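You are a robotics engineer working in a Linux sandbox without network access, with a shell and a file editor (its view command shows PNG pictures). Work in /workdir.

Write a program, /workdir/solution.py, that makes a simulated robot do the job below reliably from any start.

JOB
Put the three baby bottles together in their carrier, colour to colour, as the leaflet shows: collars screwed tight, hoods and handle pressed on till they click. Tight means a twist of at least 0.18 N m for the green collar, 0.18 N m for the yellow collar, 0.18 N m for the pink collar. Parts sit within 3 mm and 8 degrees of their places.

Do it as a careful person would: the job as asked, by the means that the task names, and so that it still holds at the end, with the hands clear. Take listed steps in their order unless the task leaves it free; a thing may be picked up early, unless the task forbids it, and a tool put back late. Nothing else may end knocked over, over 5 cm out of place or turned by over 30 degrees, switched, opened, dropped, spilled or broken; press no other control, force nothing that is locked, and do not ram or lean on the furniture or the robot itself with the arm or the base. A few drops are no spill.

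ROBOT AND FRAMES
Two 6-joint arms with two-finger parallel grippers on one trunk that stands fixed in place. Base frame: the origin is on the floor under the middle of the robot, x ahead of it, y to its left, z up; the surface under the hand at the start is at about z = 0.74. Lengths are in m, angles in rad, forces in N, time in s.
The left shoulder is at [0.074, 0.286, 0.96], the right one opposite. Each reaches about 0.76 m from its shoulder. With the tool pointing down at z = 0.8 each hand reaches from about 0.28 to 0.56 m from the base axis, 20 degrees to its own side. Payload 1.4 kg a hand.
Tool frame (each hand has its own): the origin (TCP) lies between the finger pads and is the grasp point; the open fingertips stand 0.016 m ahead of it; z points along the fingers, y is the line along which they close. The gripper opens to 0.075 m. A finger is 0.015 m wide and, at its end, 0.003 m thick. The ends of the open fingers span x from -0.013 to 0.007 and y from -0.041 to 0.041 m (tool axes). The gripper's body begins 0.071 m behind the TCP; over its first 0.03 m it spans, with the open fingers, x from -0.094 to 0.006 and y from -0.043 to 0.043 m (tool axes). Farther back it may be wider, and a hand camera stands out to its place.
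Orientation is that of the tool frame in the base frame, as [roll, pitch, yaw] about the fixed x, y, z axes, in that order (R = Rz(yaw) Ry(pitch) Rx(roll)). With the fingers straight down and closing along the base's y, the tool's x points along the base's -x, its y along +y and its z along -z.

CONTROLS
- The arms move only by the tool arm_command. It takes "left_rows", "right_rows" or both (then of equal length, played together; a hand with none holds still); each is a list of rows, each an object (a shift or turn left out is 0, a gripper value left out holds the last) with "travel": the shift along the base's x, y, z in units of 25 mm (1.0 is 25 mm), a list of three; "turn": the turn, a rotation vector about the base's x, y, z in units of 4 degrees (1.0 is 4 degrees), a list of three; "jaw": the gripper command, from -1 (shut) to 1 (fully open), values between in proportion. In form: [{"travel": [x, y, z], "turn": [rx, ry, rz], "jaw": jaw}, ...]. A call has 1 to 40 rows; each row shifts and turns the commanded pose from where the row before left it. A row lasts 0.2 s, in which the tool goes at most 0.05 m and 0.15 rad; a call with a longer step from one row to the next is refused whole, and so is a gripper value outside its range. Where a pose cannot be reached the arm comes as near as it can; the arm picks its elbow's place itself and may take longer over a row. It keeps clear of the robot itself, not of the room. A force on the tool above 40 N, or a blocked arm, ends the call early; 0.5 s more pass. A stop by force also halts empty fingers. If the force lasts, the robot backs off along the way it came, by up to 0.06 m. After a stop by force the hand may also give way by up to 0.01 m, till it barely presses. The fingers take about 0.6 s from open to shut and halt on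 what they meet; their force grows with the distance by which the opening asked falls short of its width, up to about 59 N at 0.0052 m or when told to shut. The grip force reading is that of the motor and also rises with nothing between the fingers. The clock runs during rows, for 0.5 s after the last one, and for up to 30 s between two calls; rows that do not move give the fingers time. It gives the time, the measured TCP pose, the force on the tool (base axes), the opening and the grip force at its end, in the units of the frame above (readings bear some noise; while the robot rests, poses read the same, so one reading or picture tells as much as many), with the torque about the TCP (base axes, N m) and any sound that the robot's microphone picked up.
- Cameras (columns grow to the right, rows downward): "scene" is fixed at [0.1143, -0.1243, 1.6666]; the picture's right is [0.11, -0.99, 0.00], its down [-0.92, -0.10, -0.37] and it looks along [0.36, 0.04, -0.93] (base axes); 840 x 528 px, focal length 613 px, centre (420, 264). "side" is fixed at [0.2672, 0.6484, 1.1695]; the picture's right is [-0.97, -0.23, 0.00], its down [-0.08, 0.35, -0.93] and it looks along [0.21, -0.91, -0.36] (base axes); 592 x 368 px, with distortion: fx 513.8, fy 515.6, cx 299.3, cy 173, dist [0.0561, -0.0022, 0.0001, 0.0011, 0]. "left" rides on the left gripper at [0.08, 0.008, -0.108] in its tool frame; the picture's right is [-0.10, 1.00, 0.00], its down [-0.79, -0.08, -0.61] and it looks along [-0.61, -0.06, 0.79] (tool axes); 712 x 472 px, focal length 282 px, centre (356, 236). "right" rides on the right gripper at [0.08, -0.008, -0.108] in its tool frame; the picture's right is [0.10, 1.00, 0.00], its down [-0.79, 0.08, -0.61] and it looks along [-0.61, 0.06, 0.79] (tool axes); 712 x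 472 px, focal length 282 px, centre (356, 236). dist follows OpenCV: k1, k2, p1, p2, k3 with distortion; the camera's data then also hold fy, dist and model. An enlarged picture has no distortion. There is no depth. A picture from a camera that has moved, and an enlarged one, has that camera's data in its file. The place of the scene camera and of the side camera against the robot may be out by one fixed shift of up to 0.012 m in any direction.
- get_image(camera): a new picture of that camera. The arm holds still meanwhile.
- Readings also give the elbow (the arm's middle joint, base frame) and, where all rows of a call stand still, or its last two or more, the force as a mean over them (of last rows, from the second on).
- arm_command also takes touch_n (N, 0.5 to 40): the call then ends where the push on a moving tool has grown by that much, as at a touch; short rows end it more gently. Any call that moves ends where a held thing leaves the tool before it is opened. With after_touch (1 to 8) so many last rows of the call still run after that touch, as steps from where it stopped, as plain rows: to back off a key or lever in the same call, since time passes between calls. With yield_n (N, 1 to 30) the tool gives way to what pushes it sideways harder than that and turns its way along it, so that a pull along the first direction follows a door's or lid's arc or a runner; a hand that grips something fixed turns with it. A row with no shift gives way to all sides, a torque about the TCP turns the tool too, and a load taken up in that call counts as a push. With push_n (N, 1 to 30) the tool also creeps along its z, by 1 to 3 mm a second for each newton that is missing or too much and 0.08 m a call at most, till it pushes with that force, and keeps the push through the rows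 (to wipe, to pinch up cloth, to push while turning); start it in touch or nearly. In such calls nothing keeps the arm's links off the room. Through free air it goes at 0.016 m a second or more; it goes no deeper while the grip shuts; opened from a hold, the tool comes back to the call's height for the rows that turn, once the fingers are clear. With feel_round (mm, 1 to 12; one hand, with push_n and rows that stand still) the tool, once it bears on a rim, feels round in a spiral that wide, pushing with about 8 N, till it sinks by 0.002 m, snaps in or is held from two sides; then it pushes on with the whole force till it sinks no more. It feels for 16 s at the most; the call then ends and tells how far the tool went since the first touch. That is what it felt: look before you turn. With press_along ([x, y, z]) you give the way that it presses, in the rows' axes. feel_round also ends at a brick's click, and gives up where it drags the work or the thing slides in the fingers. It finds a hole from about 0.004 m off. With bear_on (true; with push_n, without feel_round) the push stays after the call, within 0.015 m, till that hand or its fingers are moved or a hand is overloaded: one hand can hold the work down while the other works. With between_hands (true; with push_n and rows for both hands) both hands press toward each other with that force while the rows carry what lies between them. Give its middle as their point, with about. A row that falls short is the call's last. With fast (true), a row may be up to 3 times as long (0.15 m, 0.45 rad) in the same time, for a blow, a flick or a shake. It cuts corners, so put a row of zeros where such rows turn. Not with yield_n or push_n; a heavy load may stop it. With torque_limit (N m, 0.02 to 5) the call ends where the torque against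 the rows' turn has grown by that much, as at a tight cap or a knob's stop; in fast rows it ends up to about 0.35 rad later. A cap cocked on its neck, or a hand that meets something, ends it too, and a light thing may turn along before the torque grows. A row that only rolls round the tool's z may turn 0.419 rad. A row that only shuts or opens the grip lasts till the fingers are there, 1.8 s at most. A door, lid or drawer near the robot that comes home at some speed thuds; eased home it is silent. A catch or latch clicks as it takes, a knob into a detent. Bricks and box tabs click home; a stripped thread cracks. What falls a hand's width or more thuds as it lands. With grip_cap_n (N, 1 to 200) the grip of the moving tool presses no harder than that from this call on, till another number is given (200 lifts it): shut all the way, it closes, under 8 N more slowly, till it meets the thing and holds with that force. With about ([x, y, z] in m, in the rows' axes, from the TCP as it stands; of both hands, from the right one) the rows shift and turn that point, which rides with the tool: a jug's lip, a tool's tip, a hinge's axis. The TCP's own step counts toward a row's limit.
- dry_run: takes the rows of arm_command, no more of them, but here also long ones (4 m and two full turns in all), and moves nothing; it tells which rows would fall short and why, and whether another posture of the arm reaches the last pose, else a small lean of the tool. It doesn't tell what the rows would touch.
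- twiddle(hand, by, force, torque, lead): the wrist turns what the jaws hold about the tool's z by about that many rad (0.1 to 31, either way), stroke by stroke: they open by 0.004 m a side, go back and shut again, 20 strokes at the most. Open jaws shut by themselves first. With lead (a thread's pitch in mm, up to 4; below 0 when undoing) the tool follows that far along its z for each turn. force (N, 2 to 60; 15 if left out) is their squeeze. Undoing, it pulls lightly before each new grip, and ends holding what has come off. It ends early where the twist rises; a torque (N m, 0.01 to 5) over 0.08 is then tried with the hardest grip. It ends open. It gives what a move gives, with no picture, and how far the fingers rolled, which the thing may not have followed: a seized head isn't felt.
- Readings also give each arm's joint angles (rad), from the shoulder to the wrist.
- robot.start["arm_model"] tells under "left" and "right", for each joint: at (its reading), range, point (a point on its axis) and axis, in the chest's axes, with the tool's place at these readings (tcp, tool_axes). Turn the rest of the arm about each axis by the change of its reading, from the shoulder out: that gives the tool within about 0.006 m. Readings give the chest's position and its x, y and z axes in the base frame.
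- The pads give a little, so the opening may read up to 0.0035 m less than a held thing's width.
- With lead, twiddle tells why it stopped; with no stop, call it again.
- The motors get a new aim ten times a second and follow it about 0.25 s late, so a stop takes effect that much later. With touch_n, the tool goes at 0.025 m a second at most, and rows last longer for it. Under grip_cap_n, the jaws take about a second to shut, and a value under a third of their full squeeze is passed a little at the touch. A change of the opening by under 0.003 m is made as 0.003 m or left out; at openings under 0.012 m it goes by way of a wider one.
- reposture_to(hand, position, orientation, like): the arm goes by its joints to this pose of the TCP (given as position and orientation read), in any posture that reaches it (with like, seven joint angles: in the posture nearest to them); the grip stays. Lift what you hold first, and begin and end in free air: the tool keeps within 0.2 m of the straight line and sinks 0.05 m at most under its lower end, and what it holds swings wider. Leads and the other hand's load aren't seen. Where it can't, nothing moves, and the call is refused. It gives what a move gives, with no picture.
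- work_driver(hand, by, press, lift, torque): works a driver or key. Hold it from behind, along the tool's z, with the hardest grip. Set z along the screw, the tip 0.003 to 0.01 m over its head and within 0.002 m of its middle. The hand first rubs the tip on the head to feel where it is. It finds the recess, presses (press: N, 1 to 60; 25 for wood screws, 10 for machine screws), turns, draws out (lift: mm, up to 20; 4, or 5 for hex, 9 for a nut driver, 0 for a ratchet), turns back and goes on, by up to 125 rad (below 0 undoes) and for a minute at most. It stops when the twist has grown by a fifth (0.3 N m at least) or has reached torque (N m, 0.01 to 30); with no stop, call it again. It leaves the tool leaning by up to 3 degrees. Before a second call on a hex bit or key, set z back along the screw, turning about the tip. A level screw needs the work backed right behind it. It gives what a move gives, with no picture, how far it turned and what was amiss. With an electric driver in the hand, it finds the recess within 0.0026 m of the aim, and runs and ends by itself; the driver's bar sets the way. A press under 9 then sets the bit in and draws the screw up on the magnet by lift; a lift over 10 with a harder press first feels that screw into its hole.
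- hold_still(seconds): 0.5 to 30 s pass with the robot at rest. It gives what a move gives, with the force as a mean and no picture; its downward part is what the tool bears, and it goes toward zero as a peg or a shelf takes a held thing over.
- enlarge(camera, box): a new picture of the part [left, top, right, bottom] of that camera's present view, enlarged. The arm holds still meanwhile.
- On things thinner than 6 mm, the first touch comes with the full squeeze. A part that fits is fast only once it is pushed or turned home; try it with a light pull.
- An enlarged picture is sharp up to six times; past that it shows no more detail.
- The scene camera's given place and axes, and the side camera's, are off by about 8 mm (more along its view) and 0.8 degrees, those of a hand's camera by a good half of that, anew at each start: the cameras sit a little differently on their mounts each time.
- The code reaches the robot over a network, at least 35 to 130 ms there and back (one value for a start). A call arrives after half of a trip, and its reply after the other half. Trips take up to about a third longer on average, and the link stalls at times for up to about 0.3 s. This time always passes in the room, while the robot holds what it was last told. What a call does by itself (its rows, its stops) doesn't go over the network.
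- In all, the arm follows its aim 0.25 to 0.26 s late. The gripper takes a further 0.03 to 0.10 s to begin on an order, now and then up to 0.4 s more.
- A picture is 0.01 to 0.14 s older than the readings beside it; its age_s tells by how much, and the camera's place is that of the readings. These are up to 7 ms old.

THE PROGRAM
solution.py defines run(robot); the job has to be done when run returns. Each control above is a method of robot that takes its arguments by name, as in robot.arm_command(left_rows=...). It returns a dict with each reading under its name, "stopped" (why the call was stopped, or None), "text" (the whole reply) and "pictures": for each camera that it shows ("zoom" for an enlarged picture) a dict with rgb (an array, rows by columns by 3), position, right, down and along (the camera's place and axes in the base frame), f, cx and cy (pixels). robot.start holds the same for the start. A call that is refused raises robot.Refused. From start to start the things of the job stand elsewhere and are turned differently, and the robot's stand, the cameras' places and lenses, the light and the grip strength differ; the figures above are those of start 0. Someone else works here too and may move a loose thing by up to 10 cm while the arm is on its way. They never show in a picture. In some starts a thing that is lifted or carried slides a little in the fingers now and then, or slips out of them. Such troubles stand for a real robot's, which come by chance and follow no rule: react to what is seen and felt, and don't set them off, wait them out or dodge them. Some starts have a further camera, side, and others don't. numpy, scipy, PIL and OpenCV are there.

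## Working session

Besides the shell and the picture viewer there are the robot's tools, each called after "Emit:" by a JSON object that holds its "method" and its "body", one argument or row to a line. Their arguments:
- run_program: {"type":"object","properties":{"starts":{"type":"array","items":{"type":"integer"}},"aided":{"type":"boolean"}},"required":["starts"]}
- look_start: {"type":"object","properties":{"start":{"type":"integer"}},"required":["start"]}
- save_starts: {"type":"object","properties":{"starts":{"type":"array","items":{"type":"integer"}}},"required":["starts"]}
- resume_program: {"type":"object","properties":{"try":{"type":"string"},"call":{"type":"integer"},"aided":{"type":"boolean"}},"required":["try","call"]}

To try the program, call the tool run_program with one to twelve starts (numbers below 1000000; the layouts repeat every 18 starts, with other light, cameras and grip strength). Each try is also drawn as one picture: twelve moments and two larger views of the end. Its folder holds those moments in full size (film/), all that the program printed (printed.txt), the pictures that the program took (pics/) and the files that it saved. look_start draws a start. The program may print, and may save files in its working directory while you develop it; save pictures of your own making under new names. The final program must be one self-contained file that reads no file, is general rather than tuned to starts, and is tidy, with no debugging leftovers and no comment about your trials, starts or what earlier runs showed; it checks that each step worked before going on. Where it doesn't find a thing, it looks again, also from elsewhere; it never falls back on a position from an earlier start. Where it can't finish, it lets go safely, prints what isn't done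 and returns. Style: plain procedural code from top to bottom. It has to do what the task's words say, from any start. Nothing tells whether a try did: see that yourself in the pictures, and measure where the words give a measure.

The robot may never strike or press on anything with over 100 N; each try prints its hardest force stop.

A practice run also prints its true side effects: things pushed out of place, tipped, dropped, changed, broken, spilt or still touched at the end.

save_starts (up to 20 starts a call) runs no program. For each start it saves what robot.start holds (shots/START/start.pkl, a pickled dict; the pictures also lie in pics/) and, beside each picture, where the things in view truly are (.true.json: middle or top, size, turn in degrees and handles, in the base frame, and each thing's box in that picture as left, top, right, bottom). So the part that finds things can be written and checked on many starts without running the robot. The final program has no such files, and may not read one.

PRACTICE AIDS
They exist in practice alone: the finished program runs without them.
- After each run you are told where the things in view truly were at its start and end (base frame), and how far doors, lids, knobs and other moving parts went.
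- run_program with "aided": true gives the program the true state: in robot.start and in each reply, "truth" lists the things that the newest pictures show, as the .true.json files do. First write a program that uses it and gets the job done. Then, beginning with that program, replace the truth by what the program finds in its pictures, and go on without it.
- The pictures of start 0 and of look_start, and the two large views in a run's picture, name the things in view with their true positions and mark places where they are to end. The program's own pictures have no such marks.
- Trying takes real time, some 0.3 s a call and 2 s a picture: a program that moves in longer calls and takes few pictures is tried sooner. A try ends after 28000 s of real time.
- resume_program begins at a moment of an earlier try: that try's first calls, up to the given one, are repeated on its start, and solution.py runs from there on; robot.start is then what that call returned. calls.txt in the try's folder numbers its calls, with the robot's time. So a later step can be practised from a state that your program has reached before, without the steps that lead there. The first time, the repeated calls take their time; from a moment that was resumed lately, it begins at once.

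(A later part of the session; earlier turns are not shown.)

```bash
cd /workdir; ls; ls src dev; wc -l src/*.py dev/*.py; cat src/a_base.py
```

```text
dev
m.sh
pics
runs
shots
solution.py
src
start0
view
dev:
__pycache__
an1.py
an2.py
an3.py
an4.py
an5.py
an6.py
bundle.py
fing.py
fing2.py
handview.py
kin.py
lay.py
mont.py
mv.py
prof.py
rect.py
tools.py
vis.py

src:
__pycache__
a_base.py
b_shapes.py
c_estimate.py
d_motion.py
e_room.py
  157 src/a_base.py
  174 src/b_shapes.py
  361 src/c_estimate.py
  109 src/d_motion.py
   51 src/e_room.py
   14 dev/an1.py
   14 dev/an2.py
   20 dev/an3.py
   21 dev/an4.py
   23 dev/an5.py
   39 dev/an6.py
   56 dev/bundle.py
   20 dev/fing.py
   57 dev/fing2.py
   20 dev/handview.py
   54 dev/kin.py
   13 dev/lay.py
   14 dev/mont.py
   26 dev/mv.py
   15 dev/prof.py
   27 dev/rect.py
  148 dev/tools.py
  178 dev/vis.py
 1611 total
"""Assembles three baby bottles in their carrier with two arms and their cameras."""
import cv2
import numpy as np
from scipy.linalg import expm
from scipy.spatial import ConvexHull
from scipy.spatial.transform import Rotation

MM = 0.001
DEG = np.pi / 180
TABLE = 0.74
UP = np.array([0.0, 0.0, 1.0])
HANDS = ('left', 'right')
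SIDE = {'left': 1, 'right': -1}
OTHER = {'left': 'right', 'right': 'left'}

job = {}  # the robot, its last reply, the parts and the running estimate of where everything is


# ---------------------------------------------------------------- geometry

def unit(v):
    return v / np.maximum(np.linalg.norm(v, axis=-1, keepdims=True), 1e-12)


def rot(vector):
    return Rotation.from_rotvec(vector).as_matrix()


def rotvec(R):
    return Rotation.from_matrix(R).as_rotvec()


def skew(v):
    return np.array([[0, -v[2], v[1]], [v[2], 0, -v[0]], [-v[1], v[0], 0]])


def pose(p, R=np.eye(3)):
    T = np.eye(4)
    T[:3, :3], T[:3, 3] = R, p
    return T


def inverse(T):
    return pose(-T[:3, :3].T @ T[:3, 3], T[:3, :3].T)


def apply(T, points):
    return points @ T[:3, :3].T + T[:3, 3]


def raised(T, height):
    return pose(UP * height) @ T


def screw(twist):
    """The motion that a twist (shift, turn) makes."""
    M = np.zeros((4, 4))
    M[:3, :3], M[:3, 3] = skew(twist[3:]), twist[:3]
    return expm(M)


def adjoint(T):
    """Carries twists from the frame T to the frame that T is given in."""
    A = np.zeros((6, 6))
    A[:3, :3] = A[3:, 3:] = T[:3, :3]
    A[:3, 3:] = skew(T[:3, 3]) @ T[:3, :3]
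    return A


def leaning(yaw, tilt):
    """Tool axes with the fingers leaning from straight down towards the heading yaw."""
    return rot(UP * yaw) @ rot([0, -tilt, 0]) @ np.diag([-1.0, 1.0, -1.0])


def between(A, B, shares):
    """Poses on the straight way from A to B."""
    poses = np.tile(np.eye(4), (len(shares), 1, 1))
    poses[:, :3, 3] = A[:3, 3] + np.outer(shares, B[:3, 3] - A[:3, 3])
    poses[:, :3, :3] = rot(np.outer(shares, rotvec(B[:3, :3] @ A[:3, :3].T))) @ A[:3, :3]
    return poses


def line(A, B, shift, turn):
    """Poses from A (left out) to B in steps no longer than shift and turn."""
    size = max(np.linalg.norm(B[:3, 3] - A[:3, 3]) / shift, np.linalg.norm(rotvec(B[:3, :3] @ A[:3, :3].T)) / turn)
    count = int(size) + 1
    return between(A, B, np.arange(1, count + 1) / count)


# ---------------------------------------------------------------- the arms

UPPER_ARM, FOREARM, ELBOW_BEND = 0.264, 0.2522, 0.2402
JOINT_LOW = np.array([-2.5, -1.536, 0.24, -1.536, -1.536, -2.059])
JOINT_HIGH = np.array([2.5, 2.059, 3.054, 1.536, 1.536, 2.059])


def arm_base(hand):
    return np.array([0.06, 0.3 * SIDE[hand], 0.96])


def heading(hand, point):
    x, y = (point - arm_base(hand))[:2]
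    return np.arctan2(y, x)


def posture(hand, T):
    """Joint places, axes and angles for one or many tool poses, and the slack to the nearest limit."""
    x, z, tcp = T[..., :3, 0], T[..., :3, 2], T[..., :3, 3]
    base = arm_base(hand) + 0 * tcp
    wrist = tcp - 0.1664 * z - 0.0438 * x
    out = unit((wrist - base) * [1, 1, 0])
    across = np.cross(UP, out)
    sideways = (z * across).sum(-1)
    ahead = unit(z - sideways[..., None] * across)
    under = np.cross(across, ahead)
    shoulder, knuckle = base + 0.02 * out, wrist - 0.074 * ahead
    span = knuckle - shoulder
    length = np.linalg.norm(span, axis=-1)
    bend = np.arccos(np.clip((length ** 2 - UPPER_ARM ** 2 - FOREARM ** 2) / (2 * UPPER_ARM * FOREARM), -1, 1))
    lean = np.arctan2((span * out).sum(-1), span[..., 2]) - np.arctan2(FOREARM * np.sin(bend), UPPER_ARM + FOREARM * np.cos(bend))
    elbow = shoulder + UPPER_ARM * (np.sin(lean)[..., None] * out + np.cos(lean)[..., None] * UP)
    pitch = np.arctan2(-ahead[..., 2], (ahead * out).sum(-1)) - (lean + bend + ELBOW_BEND - np.pi / 2)
    roll = np.arctan2((np.cross(under, x) * z).sum(-1), (under * x).sum(-1))
    angles = np.stack([np.arctan2(out[..., 1], out[..., 0]), lean, bend + ELBOW_BEND, pitch, np.arcsin(sideways), roll], -1)
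    slack = np.minimum(np.minimum(angles - JOINT_LOW, JOINT_HIGH - angles).min(-1) * 0.15, UPPER_ARM + FOREARM - length)
    return {'points': np.stack([base, shoulder, elbow, knuckle, wrist, wrist], -2), 'angles': angles, 'slack': slack,
            'axes': np.stack([UP + 0 * tcp, across, across, across, -under, z], -2)}


def joint_twists(arm):
    return np.c_[np.cross(arm['points'], arm['axes']), arm['axes']]


def turned_by(arm, angles, T):
    """The tool pose T after each joint has turned on by the given angle."""
    for twist in (joint_twists(arm) * angles[:, None])[::-1]:
        T = screw(twist) @ T
    return T


def gravity_load(arm):
    """Rough torque of the arm's own weight on each joint."""
    P, A = arm['points'], arm['axes']
    masses = ((1.0, (P[1] + P[2]) / 2, 2), (1.0, (P[2] + P[3]) / 2, 3), (0.5, P[4], 4), (1.0, P[5] + 0.025 * A[5], 6))
    load = np.zeros(6)
    for mass, centre, joints in masses:
        load[:joints] += (np.cross(centre - P, -9.8 * mass * UP) * A).sum(1)[:joints]
    return load


def read_pose(hand):
    reply = job['reply']
    return pose(reply[hand + '_position'], Rotation.from_euler('xyz', reply[hand + '_orientation']).as_matrix())


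def opening(hand):
    return job['reply'][hand + '_width']
```

```bash
cd /workdir; cat src/b_shapes.py
```

```text
from a_base import *
# ---------------------------------------------------------------- the parts' shapes

# (radius, height) in mm, from the middle of the underside round the outside to the top or to the rim of the bore
PROFILES = {
    'bottle': [(0, 0), (21, 0), (23.3, 1.1), (24.1, 3.5), (24.1, 86.3), (23.2, 90.8), (21.2, 93.8), (18.6, 97.5), (17.6, 100),
               (17.6, 112), (14.1, 112)],
    'vent': [(0, 0), (13.1, 0), (13.8, 0.7), (13.8, 11), (17.3, 11), (17.3, 13), (8.3, 13), (8.3, 16.2), (7.5, 17), (3, 17)],
    'teat': [(0, 0), (17.2, 0), (17.2, 2.6), (11.8, 2.6), (11.8, 8.1), (10.6, 14.5), (4.9, 24.6), (4.9, 28), (5.5, 31),
             (4.8, 34), (0, 36)],
    'collar': [(0, 0), (22.2, 0), (22.2, 10), (19.8, 10), (19.8, 17.4), (19.2, 18), (12, 18)],
    'hood': [(0, 0), (22.6, 0), (22.6, 12.3), (17.1, 39.9), (13.8, 44.7), (0, 44.7)],
    'handle': [(0, 0), (15.1, 0), (15.1, 2), (9.4, 18.2), (7.1, 18.2), (7.1, 150), (15, 161), (15, 170), (11.5, 175), (0, 175)],
    'ring': [(0, 0), (27.6, 0), (27.6, 19.6), (27.2, 20), (26, 20)],
    'peg': [(0, 0), (5.6, 0), (5.6, 16.8), (4.4, 18), (0, 18)],
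}
TEAT_WIDTH = 23.6 * MM   # where it is gripped; the rubber squashes as a whole
COLOURS = ('green', 'yellow', 'pink')
PLATE = 7 * MM
RING_AT = {colour: np.array([x * MM, -19.8 * MM, PLATE]) for colour, x in zip(COLOURS, (-76, 0, 76))}
PEG_AT = np.array([0, 35.2 * MM, PLATE])
# middle and half width of the hue in degrees, least saturation
HUES = {'green': (135, 30, 0.14), 'yellow': (50, 13, 0.3), 'pink': (340, 22, 0.13), 'blue': (213, 16, 0.42), 'amber': (34, 10, 0.33)}


def make_shape(profile):
    points = np.array(profile, float) * MM
    steps = np.diff(points, axis=0)
    normals = unit(np.c_[steps[:, 1], -steps[:, 0]])
    if points[-1, 0] > 0:
        normals = np.r_[normals, [[-1.0, 0.0]]]
    heights = np.linspace(0, points[:, 1].max(), 400)
    radii = np.zeros_like(heights)
    for i in np.flatnonzero(steps[:, 1] > 0):
        span = (heights >= points[i, 1]) & (heights <= points[i + 1, 1])
        radii[span] = np.maximum(radii[span], np.interp(heights[span], points[i:i + 2, 1], points[i:i + 2, 0]))
    return {'points': points, 'normals': normals, 'heights': heights, 'radii': radii, 'height': heights[-1], 'radius': radii.max()}


SHAPES = {kind: make_shape(profile) for kind, profile in PROFILES.items()}


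def covers(shape, foot, axis, points, eye, margin, behind=False):
    """Which points the part hides from the eye or, with behind, which points have the part as their backdrop."""
    ray = unit(eye - points) * (-1 if behind else 1)
    offset = points - foot
    z0, dz = offset @ axis, ray @ axis
    flat0, flat = offset - np.outer(z0, axis), ray - np.outer(dz, axis)
    a, b, c = np.maximum((flat * flat).sum(1), 1e-9), (flat0 * flat).sum(1), (flat0 * flat0).sum(1)
    root = np.sqrt(np.maximum(b * b - a * (c - (shape['radius'] + max(margin, 0)) ** 2), 0))
    dz = np.where(abs(dz) < 1e-6, 1e-6, dz)
    ends = np.sort([-z0 / dz, (shape['height'] - z0) / dz], axis=0)
    enter = np.maximum(np.maximum((-b - root) / a, ends[0]), 0.5 * MM)
    leave = np.minimum(np.minimum((-b + root) / a, ends[1]), np.inf if behind else np.linalg.norm(eye - points, axis=1))
    hit = np.zeros(len(points), bool)
    k = np.flatnonzero(leave > enter)
    if len(k):
        t = enter[k, None] + (leave - enter)[k, None] * np.linspace(0.01, 0.99, 40)
        radius = np.sqrt(np.maximum(a[k, None] * t * t + 2 * b[k, None] * t + c[k, None], 0))
        hit[k] = (radius < np.interp(z0[k, None] + t * dz[k, None], shape['heights'], shape['radii']) + margin).any(1)
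    return hit


def outline(shape, foot, axis, eye, gap):
    """Points on the outline that the eye sees, the way along it, the way out of the part, and which lie on the bore."""
    rise = (eye - foot) @ axis
    near = eye - foot - rise * axis + 1e-7
    distance, near = np.linalg.norm(near), unit(near)
    side = np.cross(axis, near)
    P, N = shape['points'], shape['normals']
    rows = []
    for i in range(1, len(N)):
        if N[i - 1, 0] * N[i, 1] <= N[i - 1, 1] * N[i, 0]:
            continue
        (r, z), bore = P[i], i == len(P) - 1
        angle = np.linspace(0, 2 * np.pi, max(12, int(2 * np.pi * r / gap)), endpoint=False)
        below, above = (n[0] * (distance * np.cos(angle) - r) + n[1] * (rise - z) > 0 for n in N[i - 1:i + 1])
        angle = angle[below if bore else below != above]
        out = np.outer(np.cos(angle), near) + np.outer(np.sin(angle), side)
        n = N[i - 1] + N[i]
        rows.append(np.c_[foot + z * axis + r * out, np.cross(axis, out), -out if bore else n[0] * out + n[1] * axis, 0 * angle + bore])
    for i in range(len(P) - 1):
        if abs(N[i, 0]) < 1e-6:
            continue
        cosine = (N[i, 0] * P[i, 0] - N[i, 1] * (rise - P[i, 1])) / (N[i, 0] * distance)
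        step = P[i + 1] - P[i]
        count = int(np.linalg.norm(step) / gap + 0.5)
        if abs(cosine) >= 1 or not count:
            continue
        spots = P[i] + np.outer((np.arange(count) + 0.5) / count, step)
        for sign in (-1, 1):
            out = cosine * near + sign * np.sqrt(1 - cosine ** 2) * side
            ways = np.r_[unit(step[0] * out + step[1] * axis), N[i, 0] * out + N[i, 1] * axis, 0]
            rows.append(np.c_[foot + spots @ np.array([out, axis]), np.tile(ways, (count, 1))])
    rows = np.concatenate(rows)
    points, outward, bore = rows[:, :3], unit(rows[:, 6:9]), rows[:, 9] > 0
    keep = ~covers(shape, foot, axis, points, eye, -0.2 * MM)
    keep &= bore | ~covers(shape, foot, axis, points + 0.6 * MM * outward, eye, -0.2 * MM, behind=True)
    return {'points': points[keep], 'along': rows[keep, 3:6], 'outward': outward[keep], 'bore': bore[keep]}


def only(edge, keep):
    return {name: values[keep] for name, values in edge.items()}


# ---------------------------------------------------------------- pictures

def project(view, points):
    """Pixel places and depths of points."""
    local = (points - view['T'][:3, 3]) @ view['T'][:3, :3]
    return view['centre'] + view['f'] * local[..., :2] / np.maximum(local[..., 2:], MM), local[..., 2]


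def in_picture(view, pixels, depth, border=2):
    size = np.array(view['rgb'].shape[1::-1])
    return (depth > 0.02) & ((pixels > border) & (pixels < size - 1 - border)).all(-1)


def likeness(rgb, colour):
    """How well each pixel fits a colour, from 0 to 1."""
    hsv = cv2.cvtColor(np.ascontiguousarray(rgb, np.float32), cv2.COLOR_RGB2HSV)
    hue, saturation, value = hsv[..., 0], hsv[..., 1], hsv[..., 2]
    if colour == 'black':
        return np.clip((0.4 - value) / 0.1, 0, 1)
    if colour == 'white':
        return np.clip((0.3 - saturation) / 0.1, 0, 1) * np.clip((value - 0.3) / 0.15, 0, 1)
    middle, width, least = HUES[colour]
    off = abs((hue - middle + 180) % 360 - 180)
    return np.clip((1.4 * width - off) / (0.5 * width), 0, 1) * np.clip((saturation - least) / 0.1, 0, 1) * np.clip((value - 0.1) / 0.1, 0, 1)


def sample(image, pixels):
    """The image's values at pixel places of any shape."""
    flat = pixels.reshape(len(pixels), -1, 2).astype(np.float32)
    values = cv2.remap(image, flat[..., 0], flat[..., 1], cv2.INTER_LINEAR, borderMode=cv2.BORDER_REPLICATE)
    return values.reshape(pixels.shape[:-1] + image.shape[2:])


def edge_normals(view, edge):
    """Pixel places of outline points and the way out of the part in the picture."""
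    pixels = project(view, edge['points'])[0]
    normals = unit(project(view, edge['points'] + 1e-4 * edge['along'])[0] - pixels)[:, ::-1] * [1, -1]
    outward = project(view, edge['points'] + 1e-4 * edge['outward'])[0] - pixels
    return pixels, normals * np.where((outward * normals).sum(1) < 0, -1, 1)[:, None]


def match_edges(view, edge, colour, reach):
    """Seeks the part's border within reach pixels of each outline point: where it lies along the normal, and how surely."""
    pixels, normals = edge_normals(view, edge)
    steps = np.arange(-int(reach) - 4, int(reach) + 5.0)
    strips = (pixels[:, None, None] + steps[:, None, None] * normals[:, None, None]
              + np.array([-1.0, 0, 1])[:, None] * (normals[:, ::-1] * [1, -1])[:, None, None])
    rgb = sample(view['rgb'], strips).mean(2)
    like = likeness(rgb, colour)
    change = np.linalg.norm(rgb[:, 2:] - rgb[:, :-2], axis=2)
    middle, offsets = change[:, 3:-3], steps[4:-4]
    inside, outside = np.maximum(like[:, 2:-6], like[:, 1:-7]), np.minimum(like[:, 6:-2], like[:, 7:-1])
    score = ((middle >= change[:, 2:-4]) & (middle > change[:, 4:-2])) * np.minimum(middle / 0.12, 1) * (0.1 + inside)
    score *= np.where(edge['bore'][:, None], 1, 1 - 0.7 * outside) * (0.7 + 0.3 * np.minimum(middle / 0.4, 1))
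    score *= np.exp(-0.5 * (offsets / (0.8 * reach)) ** 2)
    rows, best = np.arange(len(pixels)), score.argmax(1)
    a, b, c = change[rows, best + 2], change[rows, best + 3], change[rows, best + 4]
    found = offsets[best] + np.clip(0.5 * (a - c) / np.minimum(a - 2 * b + c, -1e-6), -0.5, 0.5)
    sure = score[rows, best]
    return {'points': edge['points'], 'normals': normals, 'goal': (pixels * normals).sum(1) + found,
            'weight': (sure > 0.15) * np.minimum(1.5 * sure, 1)}


def misfit(view, points, match):
    """By how many pixels each point misses its border, and how a twist of the part changes that."""
    pixels, depth = project(view, points)
    normals = match['normals']
    slope = np.c_[normals * view['f'], -((pixels - view['centre']) * normals).sum(1)] / depth[:, None] @ view['T'][:3, :3].T
    return match['goal'] - (pixels * normals).sum(1), np.c_[slope, np.cross(points, slope)]
```

```bash
cd /workdir; cat src/c_estimate.py
```

```text
from b_shapes import *
# ---------------------------------------------------------------- the running estimate
# One Kalman filter holds the errors of both arms, of the cameras' mounts and of every part's pose.

JITTER = np.array([4, 3, 3, 4, 4, 4]) * 1e-3
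ARM_ERRORS = np.r_[0.015, 0.03, 0.03, 0.05, 0.03, 0.03,      # joint offsets
                   0, 0.002, 0.004, 0.015, 0.015, 0,         # sag for each N m of load
                   JITTER,                                   # play, which changes as a joint moves
                   0.012, 0.012, 0.012, 0.015, 0.015, 0]     # place and lean of the arm's base
MOUNT_ERRORS = {'scene': [0.008, 0.008, 0.014, 0.012, 0.012, 0.012], 'left': [0.004, 0.004, 0.006, 0.005, 0.005, 0.005]}
MOUNT_ERRORS['right'] = MOUNT_ERRORS['left']

# a finger in mm: tool x, distance from its inner face, tool z
FINGER_OUTSIDE = np.array([(6.5, 0, 16.5), (6.5, 2.7, 16.5), (6.5, 7.5, -10.4), (6.5, 20.8, -42)]) * MM
FINGER_INSIDE = np.array([(-4.6, 0, 16), (-13, 0, 8), (-26, 0.5, -8), (-40, 1.9, -20)]) * MM
# its cross-sections: tool z, x of the back edge, thickness
FINGER_SLICES = np.array([(16.5, -5, 2.7), (8, -13, 4.3), (-10.4, -29, 7.5), (-48, -80, 23.5), (-62, -94, 23.5)]) * MM


def new_slot(sigmas):
    """Adds unknowns to the estimate and gives their place in it."""
    size, count = len(job['x']), len(sigmas)
    job['x'], job['P'] = np.pad(job['x'], (0, count)), np.pad(job['P'], (0, count))
    job['P'][size:, size:] = np.diag(np.square(sigmas))
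    return slice(size, size + count)


def camera_pose(picture):
    axes = np.array([picture['right'], picture['down'], picture['along']]).T
    return pose(picture['position'], Rotation.from_matrix(axes).as_matrix())


def start_estimate():
    job.update(x=np.zeros(0), P=np.zeros((0, 0)), parts=[], mount={})
    job['arm slot'] = {hand: new_slot(ARM_ERRORS) for hand in HANDS}
    job['mount slot'] = {camera: new_slot(sigmas) for camera, sigmas in MOUNT_ERRORS.items()}
    for camera in MOUNT_ERRORS:
        picture = job['robot'].get_image(camera=camera)['pictures'][camera]
        carrier = read_pose(camera) if camera in HANDS else np.eye(4)
        job['mount'][camera] = {'T': inverse(carrier) @ camera_pose(picture), 'f': picture['f'],
                                'centre': np.array([picture['cx'], picture['cy']]), 'size': np.array(picture['rgb'].shape[1::-1])}


def hand_frame(hand, reading=None):
    """The true tool pose for a reading, and how it depends on the unknowns. With no hand, the base frame."""
    J = np.zeros((6, len(job['x'])))
    if hand not in HANDS:
        return np.eye(4), J
    reading = read_pose(hand) if reading is None else reading
    arm, slot = posture(hand, reading), job['arm slot'][hand]
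    joints = np.c_[np.eye(6), np.diag(gravity_load(arm)), np.eye(6)]
    base = adjoint(pose(arm_base(hand)))
    errors = job['x'][slot]
    J[:, slot] = np.c_[joint_twists(arm).T @ joints, base]
    return screw(base @ errors[18:]) @ turned_by(arm, joints @ errors[:18], reading), J


def tool_pose(hand):
    return hand_frame(hand)[0]


def reading_for(hand, T):
    """What the arm reads when its tool truly is at T."""
    reading = T
    for _ in range(3):
        reading = reading @ inverse(hand_frame(hand, reading)[0]) @ T
    return reading


def all_frames():
    return {holder: hand_frame(holder) for holder in HANDS + (None,)}


def riding(frame, local, slot):
    """Pose and dependence on the unknowns of something that rides on a frame."""
    T, J = frame[0] @ local @ screw(job['x'][slot]), frame[1].copy()
    J[:, slot] += adjoint(T)
    return T, J


def part_frame(part, frames=None):
    return riding(frames[part['holder']] if frames else hand_frame(part['holder']), part['local'], part['slot'])


def part_pose(part):
    return part_frame(part)[0]


def camera_frame(camera, frames=None):
    frame = frames[camera if camera in HANDS else None] if frames else hand_frame(camera)
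    return riding(frame, job['mount'][camera]['T'], job['mount slot'][camera])


def add_part(kind, colour, T, sigmas, holder=None):
    """A new part; its pieces are (shape, colour, foot in the part's frame)."""
    if kind == 'carrier':
        pieces = [('ring', tint, foot) for tint, foot in RING_AT.items()] + [('peg', 'white', PEG_AT)]
    else:
        pieces = [(kind, colour, np.zeros(3))] if kind in SHAPES else []
    return {'kind': kind, 'colour': colour, 'name': f'{colour} {kind}', 'pieces': pieces, 'holder': holder,
            'local': T, 'slot': new_slot(sigmas), 'seen': 0, 'fit': 0.0}


def loosen(part, sigmas):
    """Allows for the part having shifted and turned along its own axes."""
    job['P'][part['slot'], part['slot']] += np.diag(np.square(sigmas))


def put_at(part, T, sigmas):
    """Forgets what was known of a part's pose and takes it to be at T."""
    slot = part['slot']
    job['x'][slot] = job['P'][slot] = job['P'][:, slot] = 0
    part.update(holder=None, local=T)
    loosen(part, sigmas)


def pass_to(part, holder):
    """From now on the part rides on this hand or, with None, stays where it is."""
    T, J = part_frame(part)
    carrier, carrier_J = hand_frame(holder)
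    change = np.eye(len(job['x']))
    change[part['slot']] = adjoint(inverse(T)) @ (J - carrier_J)
    job['P'] = change @ job['P'] @ change.T
    job['x'][part['slot']] = 0
    part.update(holder=holder, local=inverse(carrier) @ T)


def measure(J, miss, sigmas):
    """Takes in that J times the unknowns' errors equals miss."""
    gain = np.linalg.solve(J @ job['P'] @ J.T + np.diag(np.square(sigmas)), J @ job['P']).T
    job['x'] = job['x'] + gain @ miss
    job['P'] = job['P'] - gain @ J @ job['P']
    job['P'] = (job['P'] + job['P'].T) / 2


def joints_moved(hand, angles):
    """Forgets the play of each joint as far as it has turned."""
    kept = np.exp(-np.sqrt(abs(angles) / 0.3))
    index = job['arm slot'][hand].start + 12 + np.arange(6)
    job['x'][index] *= kept
    job['P'][index] *= kept[:, None]
    job['P'][:, index] *= kept
    job['P'][index, index] += JITTER ** 2 * (1 - kept ** 2)


# ---------------------------------------------------------------- fitting the estimate to a picture

def slab(upper, lower):
    return ConvexHull([(x, y, z) for z, back, thick in (upper, lower) for x in (back, 6.5 * MM) for y in (0, thick)]).equations


FINGER_HULLS = [slab(FINGER_SLICES[i], FINGER_SLICES[i + 1]) for i in range(len(FINGER_SLICES) - 1)]
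PALM_HULL = ConvexHull([(x, y, z) for x in (-0.094, 0.009) for y in (-0.048, 0.048) for z in (-0.056, -0.1)]).equations


def hull_covers(hull, points, eye):
    at_eye, at_point = hull[:, :3] @ eye + hull[:, 3] - 0.6 * MM, points @ hull[:, :3].T + hull[:, 3] - 0.6 * MM
    crossing = at_eye / np.where(abs(at_eye - at_point) < 1e-9, 1e-9, at_eye - at_point)
    enter = np.where(at_eye > 0, np.where(at_point > 0, 2, crossing), 0).max(1)
    return enter < np.where((at_eye <= 0) & (at_point > 0), crossing, 1).min(1)


def hands_cover(frames, points, eye):
    """Which points the grippers hide from the eye."""
    hidden = np.zeros(len(points), bool)
    for hand in HANDS:
        local = apply(inverse(frames[hand][0]), np.r_[[eye], points])
        hidden |= hull_covers(PALM_HULL, local[1:], local[0])
        for sign in (-1, 1):
            finger = local * [1, sign, 1] - [0, opening(hand) / 2, 0]
            for hull in FINGER_HULLS:
                hidden |= hull_covers(hull, finger[1:], finger[0])
    return hidden


def finger_outline(hand):
    rows = []
    for sign in (-1, 1):
        for corners, outward, counts in ((FINGER_OUTSIDE, [0, sign, 1], (3, 14, 16)), (FINGER_INSIDE, [-0.3, -sign, 0], (4, 8, 6))):
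            corners = (corners + [0, opening(hand) / 2, 0]) * [1, sign, 1]
            for start, end, count in zip(corners, corners[1:], counts):
                points = np.linspace(start, end, count + 2)[1:-1]
                rows.append(np.c_[points, np.tile(np.r_[unit(end - start), outward], (count, 1))])
    rows = np.concatenate(rows)
    return {'points': rows[:, :3], 'along': rows[:, 3:6], 'outward': rows[:, 6:], 'bore': np.zeros(len(rows), bool)}


def moved(edge, T):
    return dict(edge, points=apply(T, edge['points']), along=edge['along'] @ T[:3, :3].T, outward=edge['outward'] @ T[:3, :3].T)


def solids(frames):
    """Every piece of every part as (part, shape, colour, foot, axis)."""
    found = []
    for part in job['parts']:
        T = part_frame(part, frames)[0]
        found += [(part, SHAPES[shape], colour, apply(T, foot), T[:3, 2]) for shape, colour, foot in part['pieces']]
    return found


def visible_edges(view, part, frames, pieces, border=2):
    """The outlines of a part's pieces that the camera should see, as (colour, outline in the part's frame)."""
    if part['kind'] == 'fingers':
        return [('black', finger_outline(part['holder']))]
    T, eye = part_frame(part, frames)[0], view['T'][:3, 3]
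    edges = []
    for name, colour, foot in part['pieces']:
        shape, foot, axis = SHAPES[name], apply(T, foot), T[:3, 2]
        middle = foot + axis * shape['height'] / 2
        pixel, depth = project(view, middle)
        size = np.hypot(shape['radius'], shape['height'] / 2)
        if not in_picture(view, pixel, depth, border - 1.5 * view['f'] * size / max(depth, 0.02)):
            continue
        edge = outline(shape, foot, axis, eye, max(0.8 * MM, 3 * depth / view['f']))
        if part['kind'] == 'teat' and part['holder']:
            across = frames[part['holder']][0][:3, 1]
            squash = max(0, 1 - (opening(part['holder']) + 1.5 * MM) / TEAT_WIDTH)
            edge['points'] -= squash * np.outer((edge['points'] - foot) @ across, across)
        edge = only(edge, in_picture(view, *project(view, edge['points']), border))
        for _, other, _, other_foot, other_axis in pieces:
            off = other_foot + other_axis * other['height'] / 2 - middle
            close = np.linalg.norm(np.cross(off, unit(eye - middle))) < size + np.hypot(other['radius'], other['height'] / 2)
            if close and len(edge['points']) and not (other is shape and np.allclose(other_foot, foot)):
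                edge = only(edge, ~covers(other, other_foot, other_axis, edge['points'], eye, 0.2 * MM))
        edge = only(edge, ~hands_cover(frames, edge['points'], eye))
        if len(edge['points']) >= 4:
            edges.append((colour, moved(edge, inverse(T))))
    return edges


def colour_map(view, colour):
    if colour not in view:
        view[colour] = likeness(view['rgb'], colour)
    return view[colour]


def rough_fit(view, parts):
    """Shifts the parts' outlines over the picture, as far as their places are in doubt, till they cover their colours."""
    frames = all_frames()
    view['T'], camera_J = camera_frame(view['camera'], frames)
    pieces = solids(frames)
    edges = [visible_edges(view, part, frames, pieces, -20) for part in parts]
    shown = [(part, edge) for part, edge in zip(parts, edges) if edge]
    for group in [[pair for pair in shown if pair[0]['holder'] is None]] + [[pair] for pair in shown]:
        outlines, slopes = [], []
        for part, edge in group:
            T, J = part_frame(part, frames)
            outlines += [(colour, moved(each, T)) for colour, each in edge]
            middle = outlines[-1][1]['points'].mean(0)
            slopes.append(misfit(view, np.array([middle, middle]), {'normals': np.eye(2), 'goal': 0})[1] @ (J - camera_J))
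        if not group:
            continue
        slope = np.mean(slopes, axis=0)
        doubt = slope @ job['P'] @ slope.T
        radius = min(3.5 * np.sqrt(np.linalg.eigvalsh(doubt)[1]), 150)
        if radius < 10:
            continue
        grid = np.linspace(-radius, radius, 31)
        shifts, depth = np.stack(np.meshgrid(grid, grid), -1).reshape(-1, 2), max(2, radius / 15)
        score, count = np.zeros(len(shifts)), 0
        for colour, edge in outlines:
            pixels, normals = (values[::2, None] for values in edge_normals(view, edge))
            inside, outside = (sample(colour_map(view, colour), pixels + sign * depth * normals + shifts) for sign in (-1, 1))
            score, count = score + (inside * (1 - outside)).sum(0), count + len(pixels)
        score = score / count - 0.012 * (shifts @ np.linalg.inv(doubt + 4 * np.eye(2)) * shifts).sum(1)
        if score.max() > 0.25 and count >= 10:
            measure(slope, shifts[score.argmax()], [1 + depth] * 2)
            frames = all_frames()
            view['T'], camera_J = camera_frame(view['camera'], frames)


def model_error(view, T):
    """How far one picture can mislead about a part's pose, as a twist's covariance."""
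    ray = T[:3, 3] - view['T'][:3, 3]
    distance, ray = np.linalg.norm(ray), unit(ray)
    error = np.diag([(0.1 * MM + 0.15 * distance / view['f']) ** 2] * 3 + [0.004 ** 2] * 3)
    error[:3, :3] += np.outer(ray, ray) * (0.005 * distance) ** 2
    A = adjoint(pose(T[:3, 3]))
    return A @ error @ A.T


def fine_fit(view, parts, x0, reaches):
    """Draws the outlines onto the picture's edges. Gives the new covariance and notes how well each part fits."""
    P, count = job['P'], len(parts)
    blocks = [slice(6 * i, 6 * i + 6) for i in range(count)]
    slack = np.zeros(6 * count)
    frames = all_frames()
    view['T'], camera_J = camera_frame(view['camera'], frames)
    for number, reach in enumerate(reaches):
        if number % 2 == 0:
            pieces = solids(frames)
            edges = [visible_edges(view, part, frames, pieces) for part in parts]
        matches = []
        for part, block, edge in zip(parts, blocks, edges):
            T = screw(slack[block]) @ part_frame(part, frames)[0]
            matches.append([dict(match_edges(view, moved(each, T), colour, reach), points=each['points']) for colour, each in edge])
        for spread in reach * np.array([0.5, 0.3, 0.2]):
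            M, H, S = np.zeros((6 * count, len(x0))), np.zeros((6 * count, 6 * count)), np.zeros((6 * count, 6 * count))
            pull = np.zeros(6 * count)
            for part, block, found in zip(parts, blocks, matches):
                T, J = part_frame(part, frames)
                M[block], S[block, block] = J - camera_J, model_error(view, T)
                tolerance = 1 + 0.2 * MM * view['f'] / np.linalg.norm(T[:3, 3] - view['T'][:3, 3])
                scale = max(spread, 0.6 * tolerance)
                part['seen'] = good = 0
                for match in found:
                    miss, slope = misfit(view, apply(screw(slack[block]) @ T, match['points']), match)
                    weight = match['weight'] / (1 + (miss / scale) ** 2) ** 2 / (2 * scale) ** 2
                    H[block, block] += slope.T @ (slope * weight[:, None])
                    pull[block] += slope.T @ (weight * miss)
                    part['seen'] += len(miss)
                    good += ((abs(miss) < tolerance) & (match['weight'] > 0.3)).sum()
                part['fit'] = good / max(part['seen'], 1)
            system = np.eye(6 * count) + H @ (M @ P @ M.T + S)
            share = np.linalg.solve(system, pull + H @ (M @ (job['x'] - x0) + slack))
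            job['x'], slack = x0 + P @ M.T @ share, S @ share
            frames = all_frames()
            view['T'], camera_J = camera_frame(view['camera'], frames)
    P = P - P @ M.T @ np.linalg.solve(system, H @ M @ P)
    return (P + P.T) / 2


def observe(view, parts):
    """Updates the estimate from a picture; parts that don't fit it are left out."""
    x0, P0 = job['x'].copy(), job['P']
    for part in parts:
        part.update(seen=0, fit=0.0)
    rough_fit(view, parts)
    job['P'] = P0
    frames = all_frames()
    pieces = solids(frames)
    parts = [part for part in parts if visible_edges(view, part, frames, pieces)]
    reaches = (12, 8, 5, 3)
    while parts:
        P = fine_fit(view, parts, x0, reaches)
        fitting = [part for part in parts if part['fit'] > 0.5 and part['seen'] >= 12]
        if len(fitting) == len(parts):
            job['P'] = P
            return
        parts, reaches = fitting, (4,)
    job['x'] = x0


def take_picture(camera, middle=None, zoom=1):
    """A picture, enlarged about the given point if zoom is more than 1."""
    mount = job['mount'][camera]
    T = camera_frame(camera)[0]
    if zoom > 1:
        half = mount['size'] / zoom / 2
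        centre = np.clip(project(dict(mount, T=T), middle)[0], half, mount['size'] - half)
        picture = job['robot'].enlarge(camera=camera, box=np.r_[centre - half, centre + half].tolist())['pictures']['zoom']
    else:
        picture = job['robot'].get_image(camera=camera)['pictures'][camera]
    return {'camera': camera, 'T': T, 'rgb': picture['rgb'].astype(np.float32) / 255, 'f': picture['f'],
            'centre': np.array([picture['cx'], picture['cy']]) - 0.5}


def look(camera, middle=None, zoom=1):
    view = take_picture(camera, middle, zoom)
    observe(view, job['parts'])
    return view
```

```bash
cd /workdir; cat src/d_motion.py src/e_room.py
```

```text
from c_estimate import *
# ---------------------------------------------------------------- moving a hand

STIFFNESS = np.array([80.0, 80, 80, 10, 10, 10])       # N m for each radian that a joint trails its command
STICTION = np.array([3, 13, 8, 8, 7, 6]) * 1e-3        # how far it trails before it moves


def trail(hand):
    """By how much each joint trails its command."""
    return posture(hand, job['aim'][hand])['angles'] - posture(hand, read_pose(hand))['angles']


def take_reply(reply):
    """Keeps the estimate and the commanded poses in step with what a call has done."""
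    before = {hand: posture(hand, read_pose(hand))['angles'] for hand in HANDS}
    job['reply'] = reply
    for hand in HANDS:
        joints_moved(hand, posture(hand, read_pose(hand))['angles'] - before[hand])
    if 'log' in job: job['log'].append((dict(job['aim']), {k: v for k, v in job['reply'].items() if k not in ('pictures', 'truth')}))  # DEV
    if 'short' in reply['text']: print('SHORT', [l for l in reply['text'].splitlines() if 'short' in l])  # DEV
    return reply['stopped'] or ('out of reach' if 'out of reach' in reply['text'] else None)


def rows_through(hand, aims):
    """Rows that take the command through these poses, in the whole steps that the arm counts in."""
    rows = []
    for aim in aims:
        for goal in line(job['aim'][hand], aim, 0.045, 0.14):
            T = job['aim'][hand]
            shift, turn = np.round(goal[:3, 3] - T[:3, 3], 4), np.round(rotvec(goal[:3, :3] @ T[:3, :3].T), 3)
            job['aim'][hand] = pose(T[:3, 3] + shift, rot(turn) @ T[:3, :3])
            rows.append({'travel': (shift / 0.025).tolist(), 'turn': (turn / (4 * DEG)).tolist()})
    return rows


def command(hand, aims, jaw=None, **options):
    """Sends the hand's command through these poses. Gives why it was stopped, or None."""
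    rows = rows_through(hand, aims)
    if jaw is not None:
        rows[0]['jaw'] = jaw
    for first in range(0, len(rows), 40):
        stopped = take_reply(job['robot'].arm_command(**{hand + '_rows': rows[first:first + 40]}, **options))
        if stopped:
            job['aim'][hand] = read_pose(hand)
            return stopped
    return None


def move(hand, goals, step=0.03, push=None, **options):
    """Goes through true tool poses in straight lines, leading each joint by as much as it will trail.
    With push, a twist's counterpart (force, torque about the origin), the hand bears on what it meets."""
    path = [read_pose(hand)]
    for goal in goals:
        path += list(line(path[-1], reading_for(hand, goal), step, min(0.11, 4 * step)))
    arms = [posture(hand, T) for T in path]
    lead = np.clip(trail(hand) - job['droop'][hand] - job['bearing'][hand], -STICTION, STICTION)
    aims = []
    for before, arm, T in zip(arms, arms[1:], path[1:]):
        turn = arm['angles'] - before['angles']
        lead = np.clip(lead + np.sign(turn) * np.maximum(abs(turn) - 0.0008, 0) * STICTION / 0.004, -STICTION, STICTION)
        bearing = np.zeros(6) if push is None else joint_twists(arm) @ push / STIFFNESS
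        aims.append(turned_by(arm, job['droop'][hand] + lead + bearing, T))
    stopped = command(hand, aims, **options)
    job['bearing'][hand] = bearing * (not stopped)
    if push is None and not stopped:
        lag = trail(hand) - job['droop'][hand]
        job['droop'][hand] = np.clip(job['droop'][hand] + lag - np.clip(lag, -STICTION, STICTION), -0.03, 0.03)
    return stopped


def pressing(point, force, torque=0.0):
    """A push straight down through a point, with a torque about the upright."""
    return np.r_[-force * UP, np.cross(point, -force * UP) + torque * UP]


def settle(hand, goal, tolerance, tries=6):
    """Corrects the tool's place in free air till it is within tolerance of the goal."""
    for _ in range(tries):
        T = tool_pose(hand)
        miss = (goal[:3, 3] - T[:3, 3]) * [1, 1, 0.7]
        if np.linalg.norm(miss) < tolerance and np.linalg.norm(rotvec(goal[:3, :3] @ T[:3, :3].T)) < 0.02:
            return True
        move(hand, [goal], 0.01)
    return False


def jaw_for(width):
    return float(np.clip(width / 0.0375 - 1, -1, 1))


def set_jaws(hand, width, **options):
    return command(hand, [job['aim'][hand]], jaw_for(width), **options)


def start_job(robot):
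    job.update(robot=robot, reply=robot.start)
    job['aim'] = {hand: read_pose(hand) for hand in HANDS}
    job['droop'] = {hand: np.zeros(6) for hand in HANDS}
    job['bearing'] = {hand: np.zeros(6) for hand in HANDS}
    start_estimate()


def creep(hand, goal):
    """Comes down onto the goal with the four big joints all sliding, which is how they stop most evenly."""
    arm = posture(hand, read_pose(hand))
    way = np.sign(posture(hand, raised(read_pose(hand), 0.01))['angles'] - arm['angles'])
    back = np.r_[1, way[1:4], 0, 0] * [0.006, 0.018, 0.02, 0.02, 0, 0]
    move(hand, [turned_by(arm, back, goal), turned_by(arm, back / 3, goal), turned_by(arm, back / 6, goal), goal], 0.003)
    job['droop'][hand] += 0.4 * abs(np.sign(back)) * (trail(hand) - job['droop'][hand] + np.sign(back) * STICTION)
from d_motion import *
# ---------------------------------------------------------------- room for the hands


def block(xs, ys, zs):
    return np.array([(x, y, z) for x in xs for y in ys for z in zs]) * MM


def solid(corners, spacing):
    """A convex body as its faces' planes and as points spread over its skin."""
    hull = ConvexHull(corners)
    points = []
    for a, b, c in corners[hull.simplices]:
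        count = int(2 * max(np.linalg.norm([a - b, b - c, c - a], axis=1)) / spacing) + 1
        points += [a + (b - a) * i / count + (c - a) * j / count for i in range(count + 1) for j in range(count + 1 - i)]
    points = np.r_[corners, points]
    kept = np.unique(np.floor(points / spacing), axis=0, return_index=True)[1]
    return {'planes': np.unique(hull.equations.round(6), axis=0), 'points': points[np.union1d(kept, np.arange(len(corners)))]}


FINGER = [solid(np.array([(x, y, z) for z, back, thick in FINGER_SLICES[i:i + 2] for x in (back, 6.5 * MM) for y in (0, thick)]), spacing * MM)
          for i, spacing in enumerate((4, 6, 11, 14))]
BODY = [solid(block((-94, 7), (-46, 46), (-66, -101)), 16 * MM),      # palm
        solid(block((-76, -12), (-32, 32), (-101, -140)), 22 * MM),   # motor
        solid(block((-96, 8), (-48, 48), (-140, -215)), 26 * MM),     # wrist
        solid(block((-12, 72), (-12, 12), (-116, -132)), 14 * MM),    # camera's stalk
        solid(block((70, 106), (-23, 23), (-101, -137)), 12 * MM)]    # camera


def hand_solids(width):
    fingers = []
    for sign in (-1, 1):
        for piece in FINGER:
            planes = piece['planes'] * [1, sign, 1, 1]
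            planes[:, 3] -= piece['planes'][:, 1] * width / 2
            fingers.append({'planes': planes, 'points': (piece['points'] + [0, width / 2, 0]) * [1, sign, 1]})
    return fingers + BODY


def hand_points(width):
    return np.concatenate([piece['points'] for piece in hand_solids(width)])


def gap_to_hand(points, T, width):
    """A lower bound of each point's distance from a hand at T."""
    local = (points - T[:3, 3]) @ T[:3, :3]
    return np.min([(local @ piece['planes'][:, :3].T + piece['planes'][:, 3]).max(-1) for piece in hand_solids(width)], axis=0)


def hands_gap(A, width_a, B, width_b):
    return min(gap_to_hand(apply(A, hand_points(width_a)), B, width_b).min(), gap_to_hand(apply(B, hand_points(width_b)), A, width_a).min())
```

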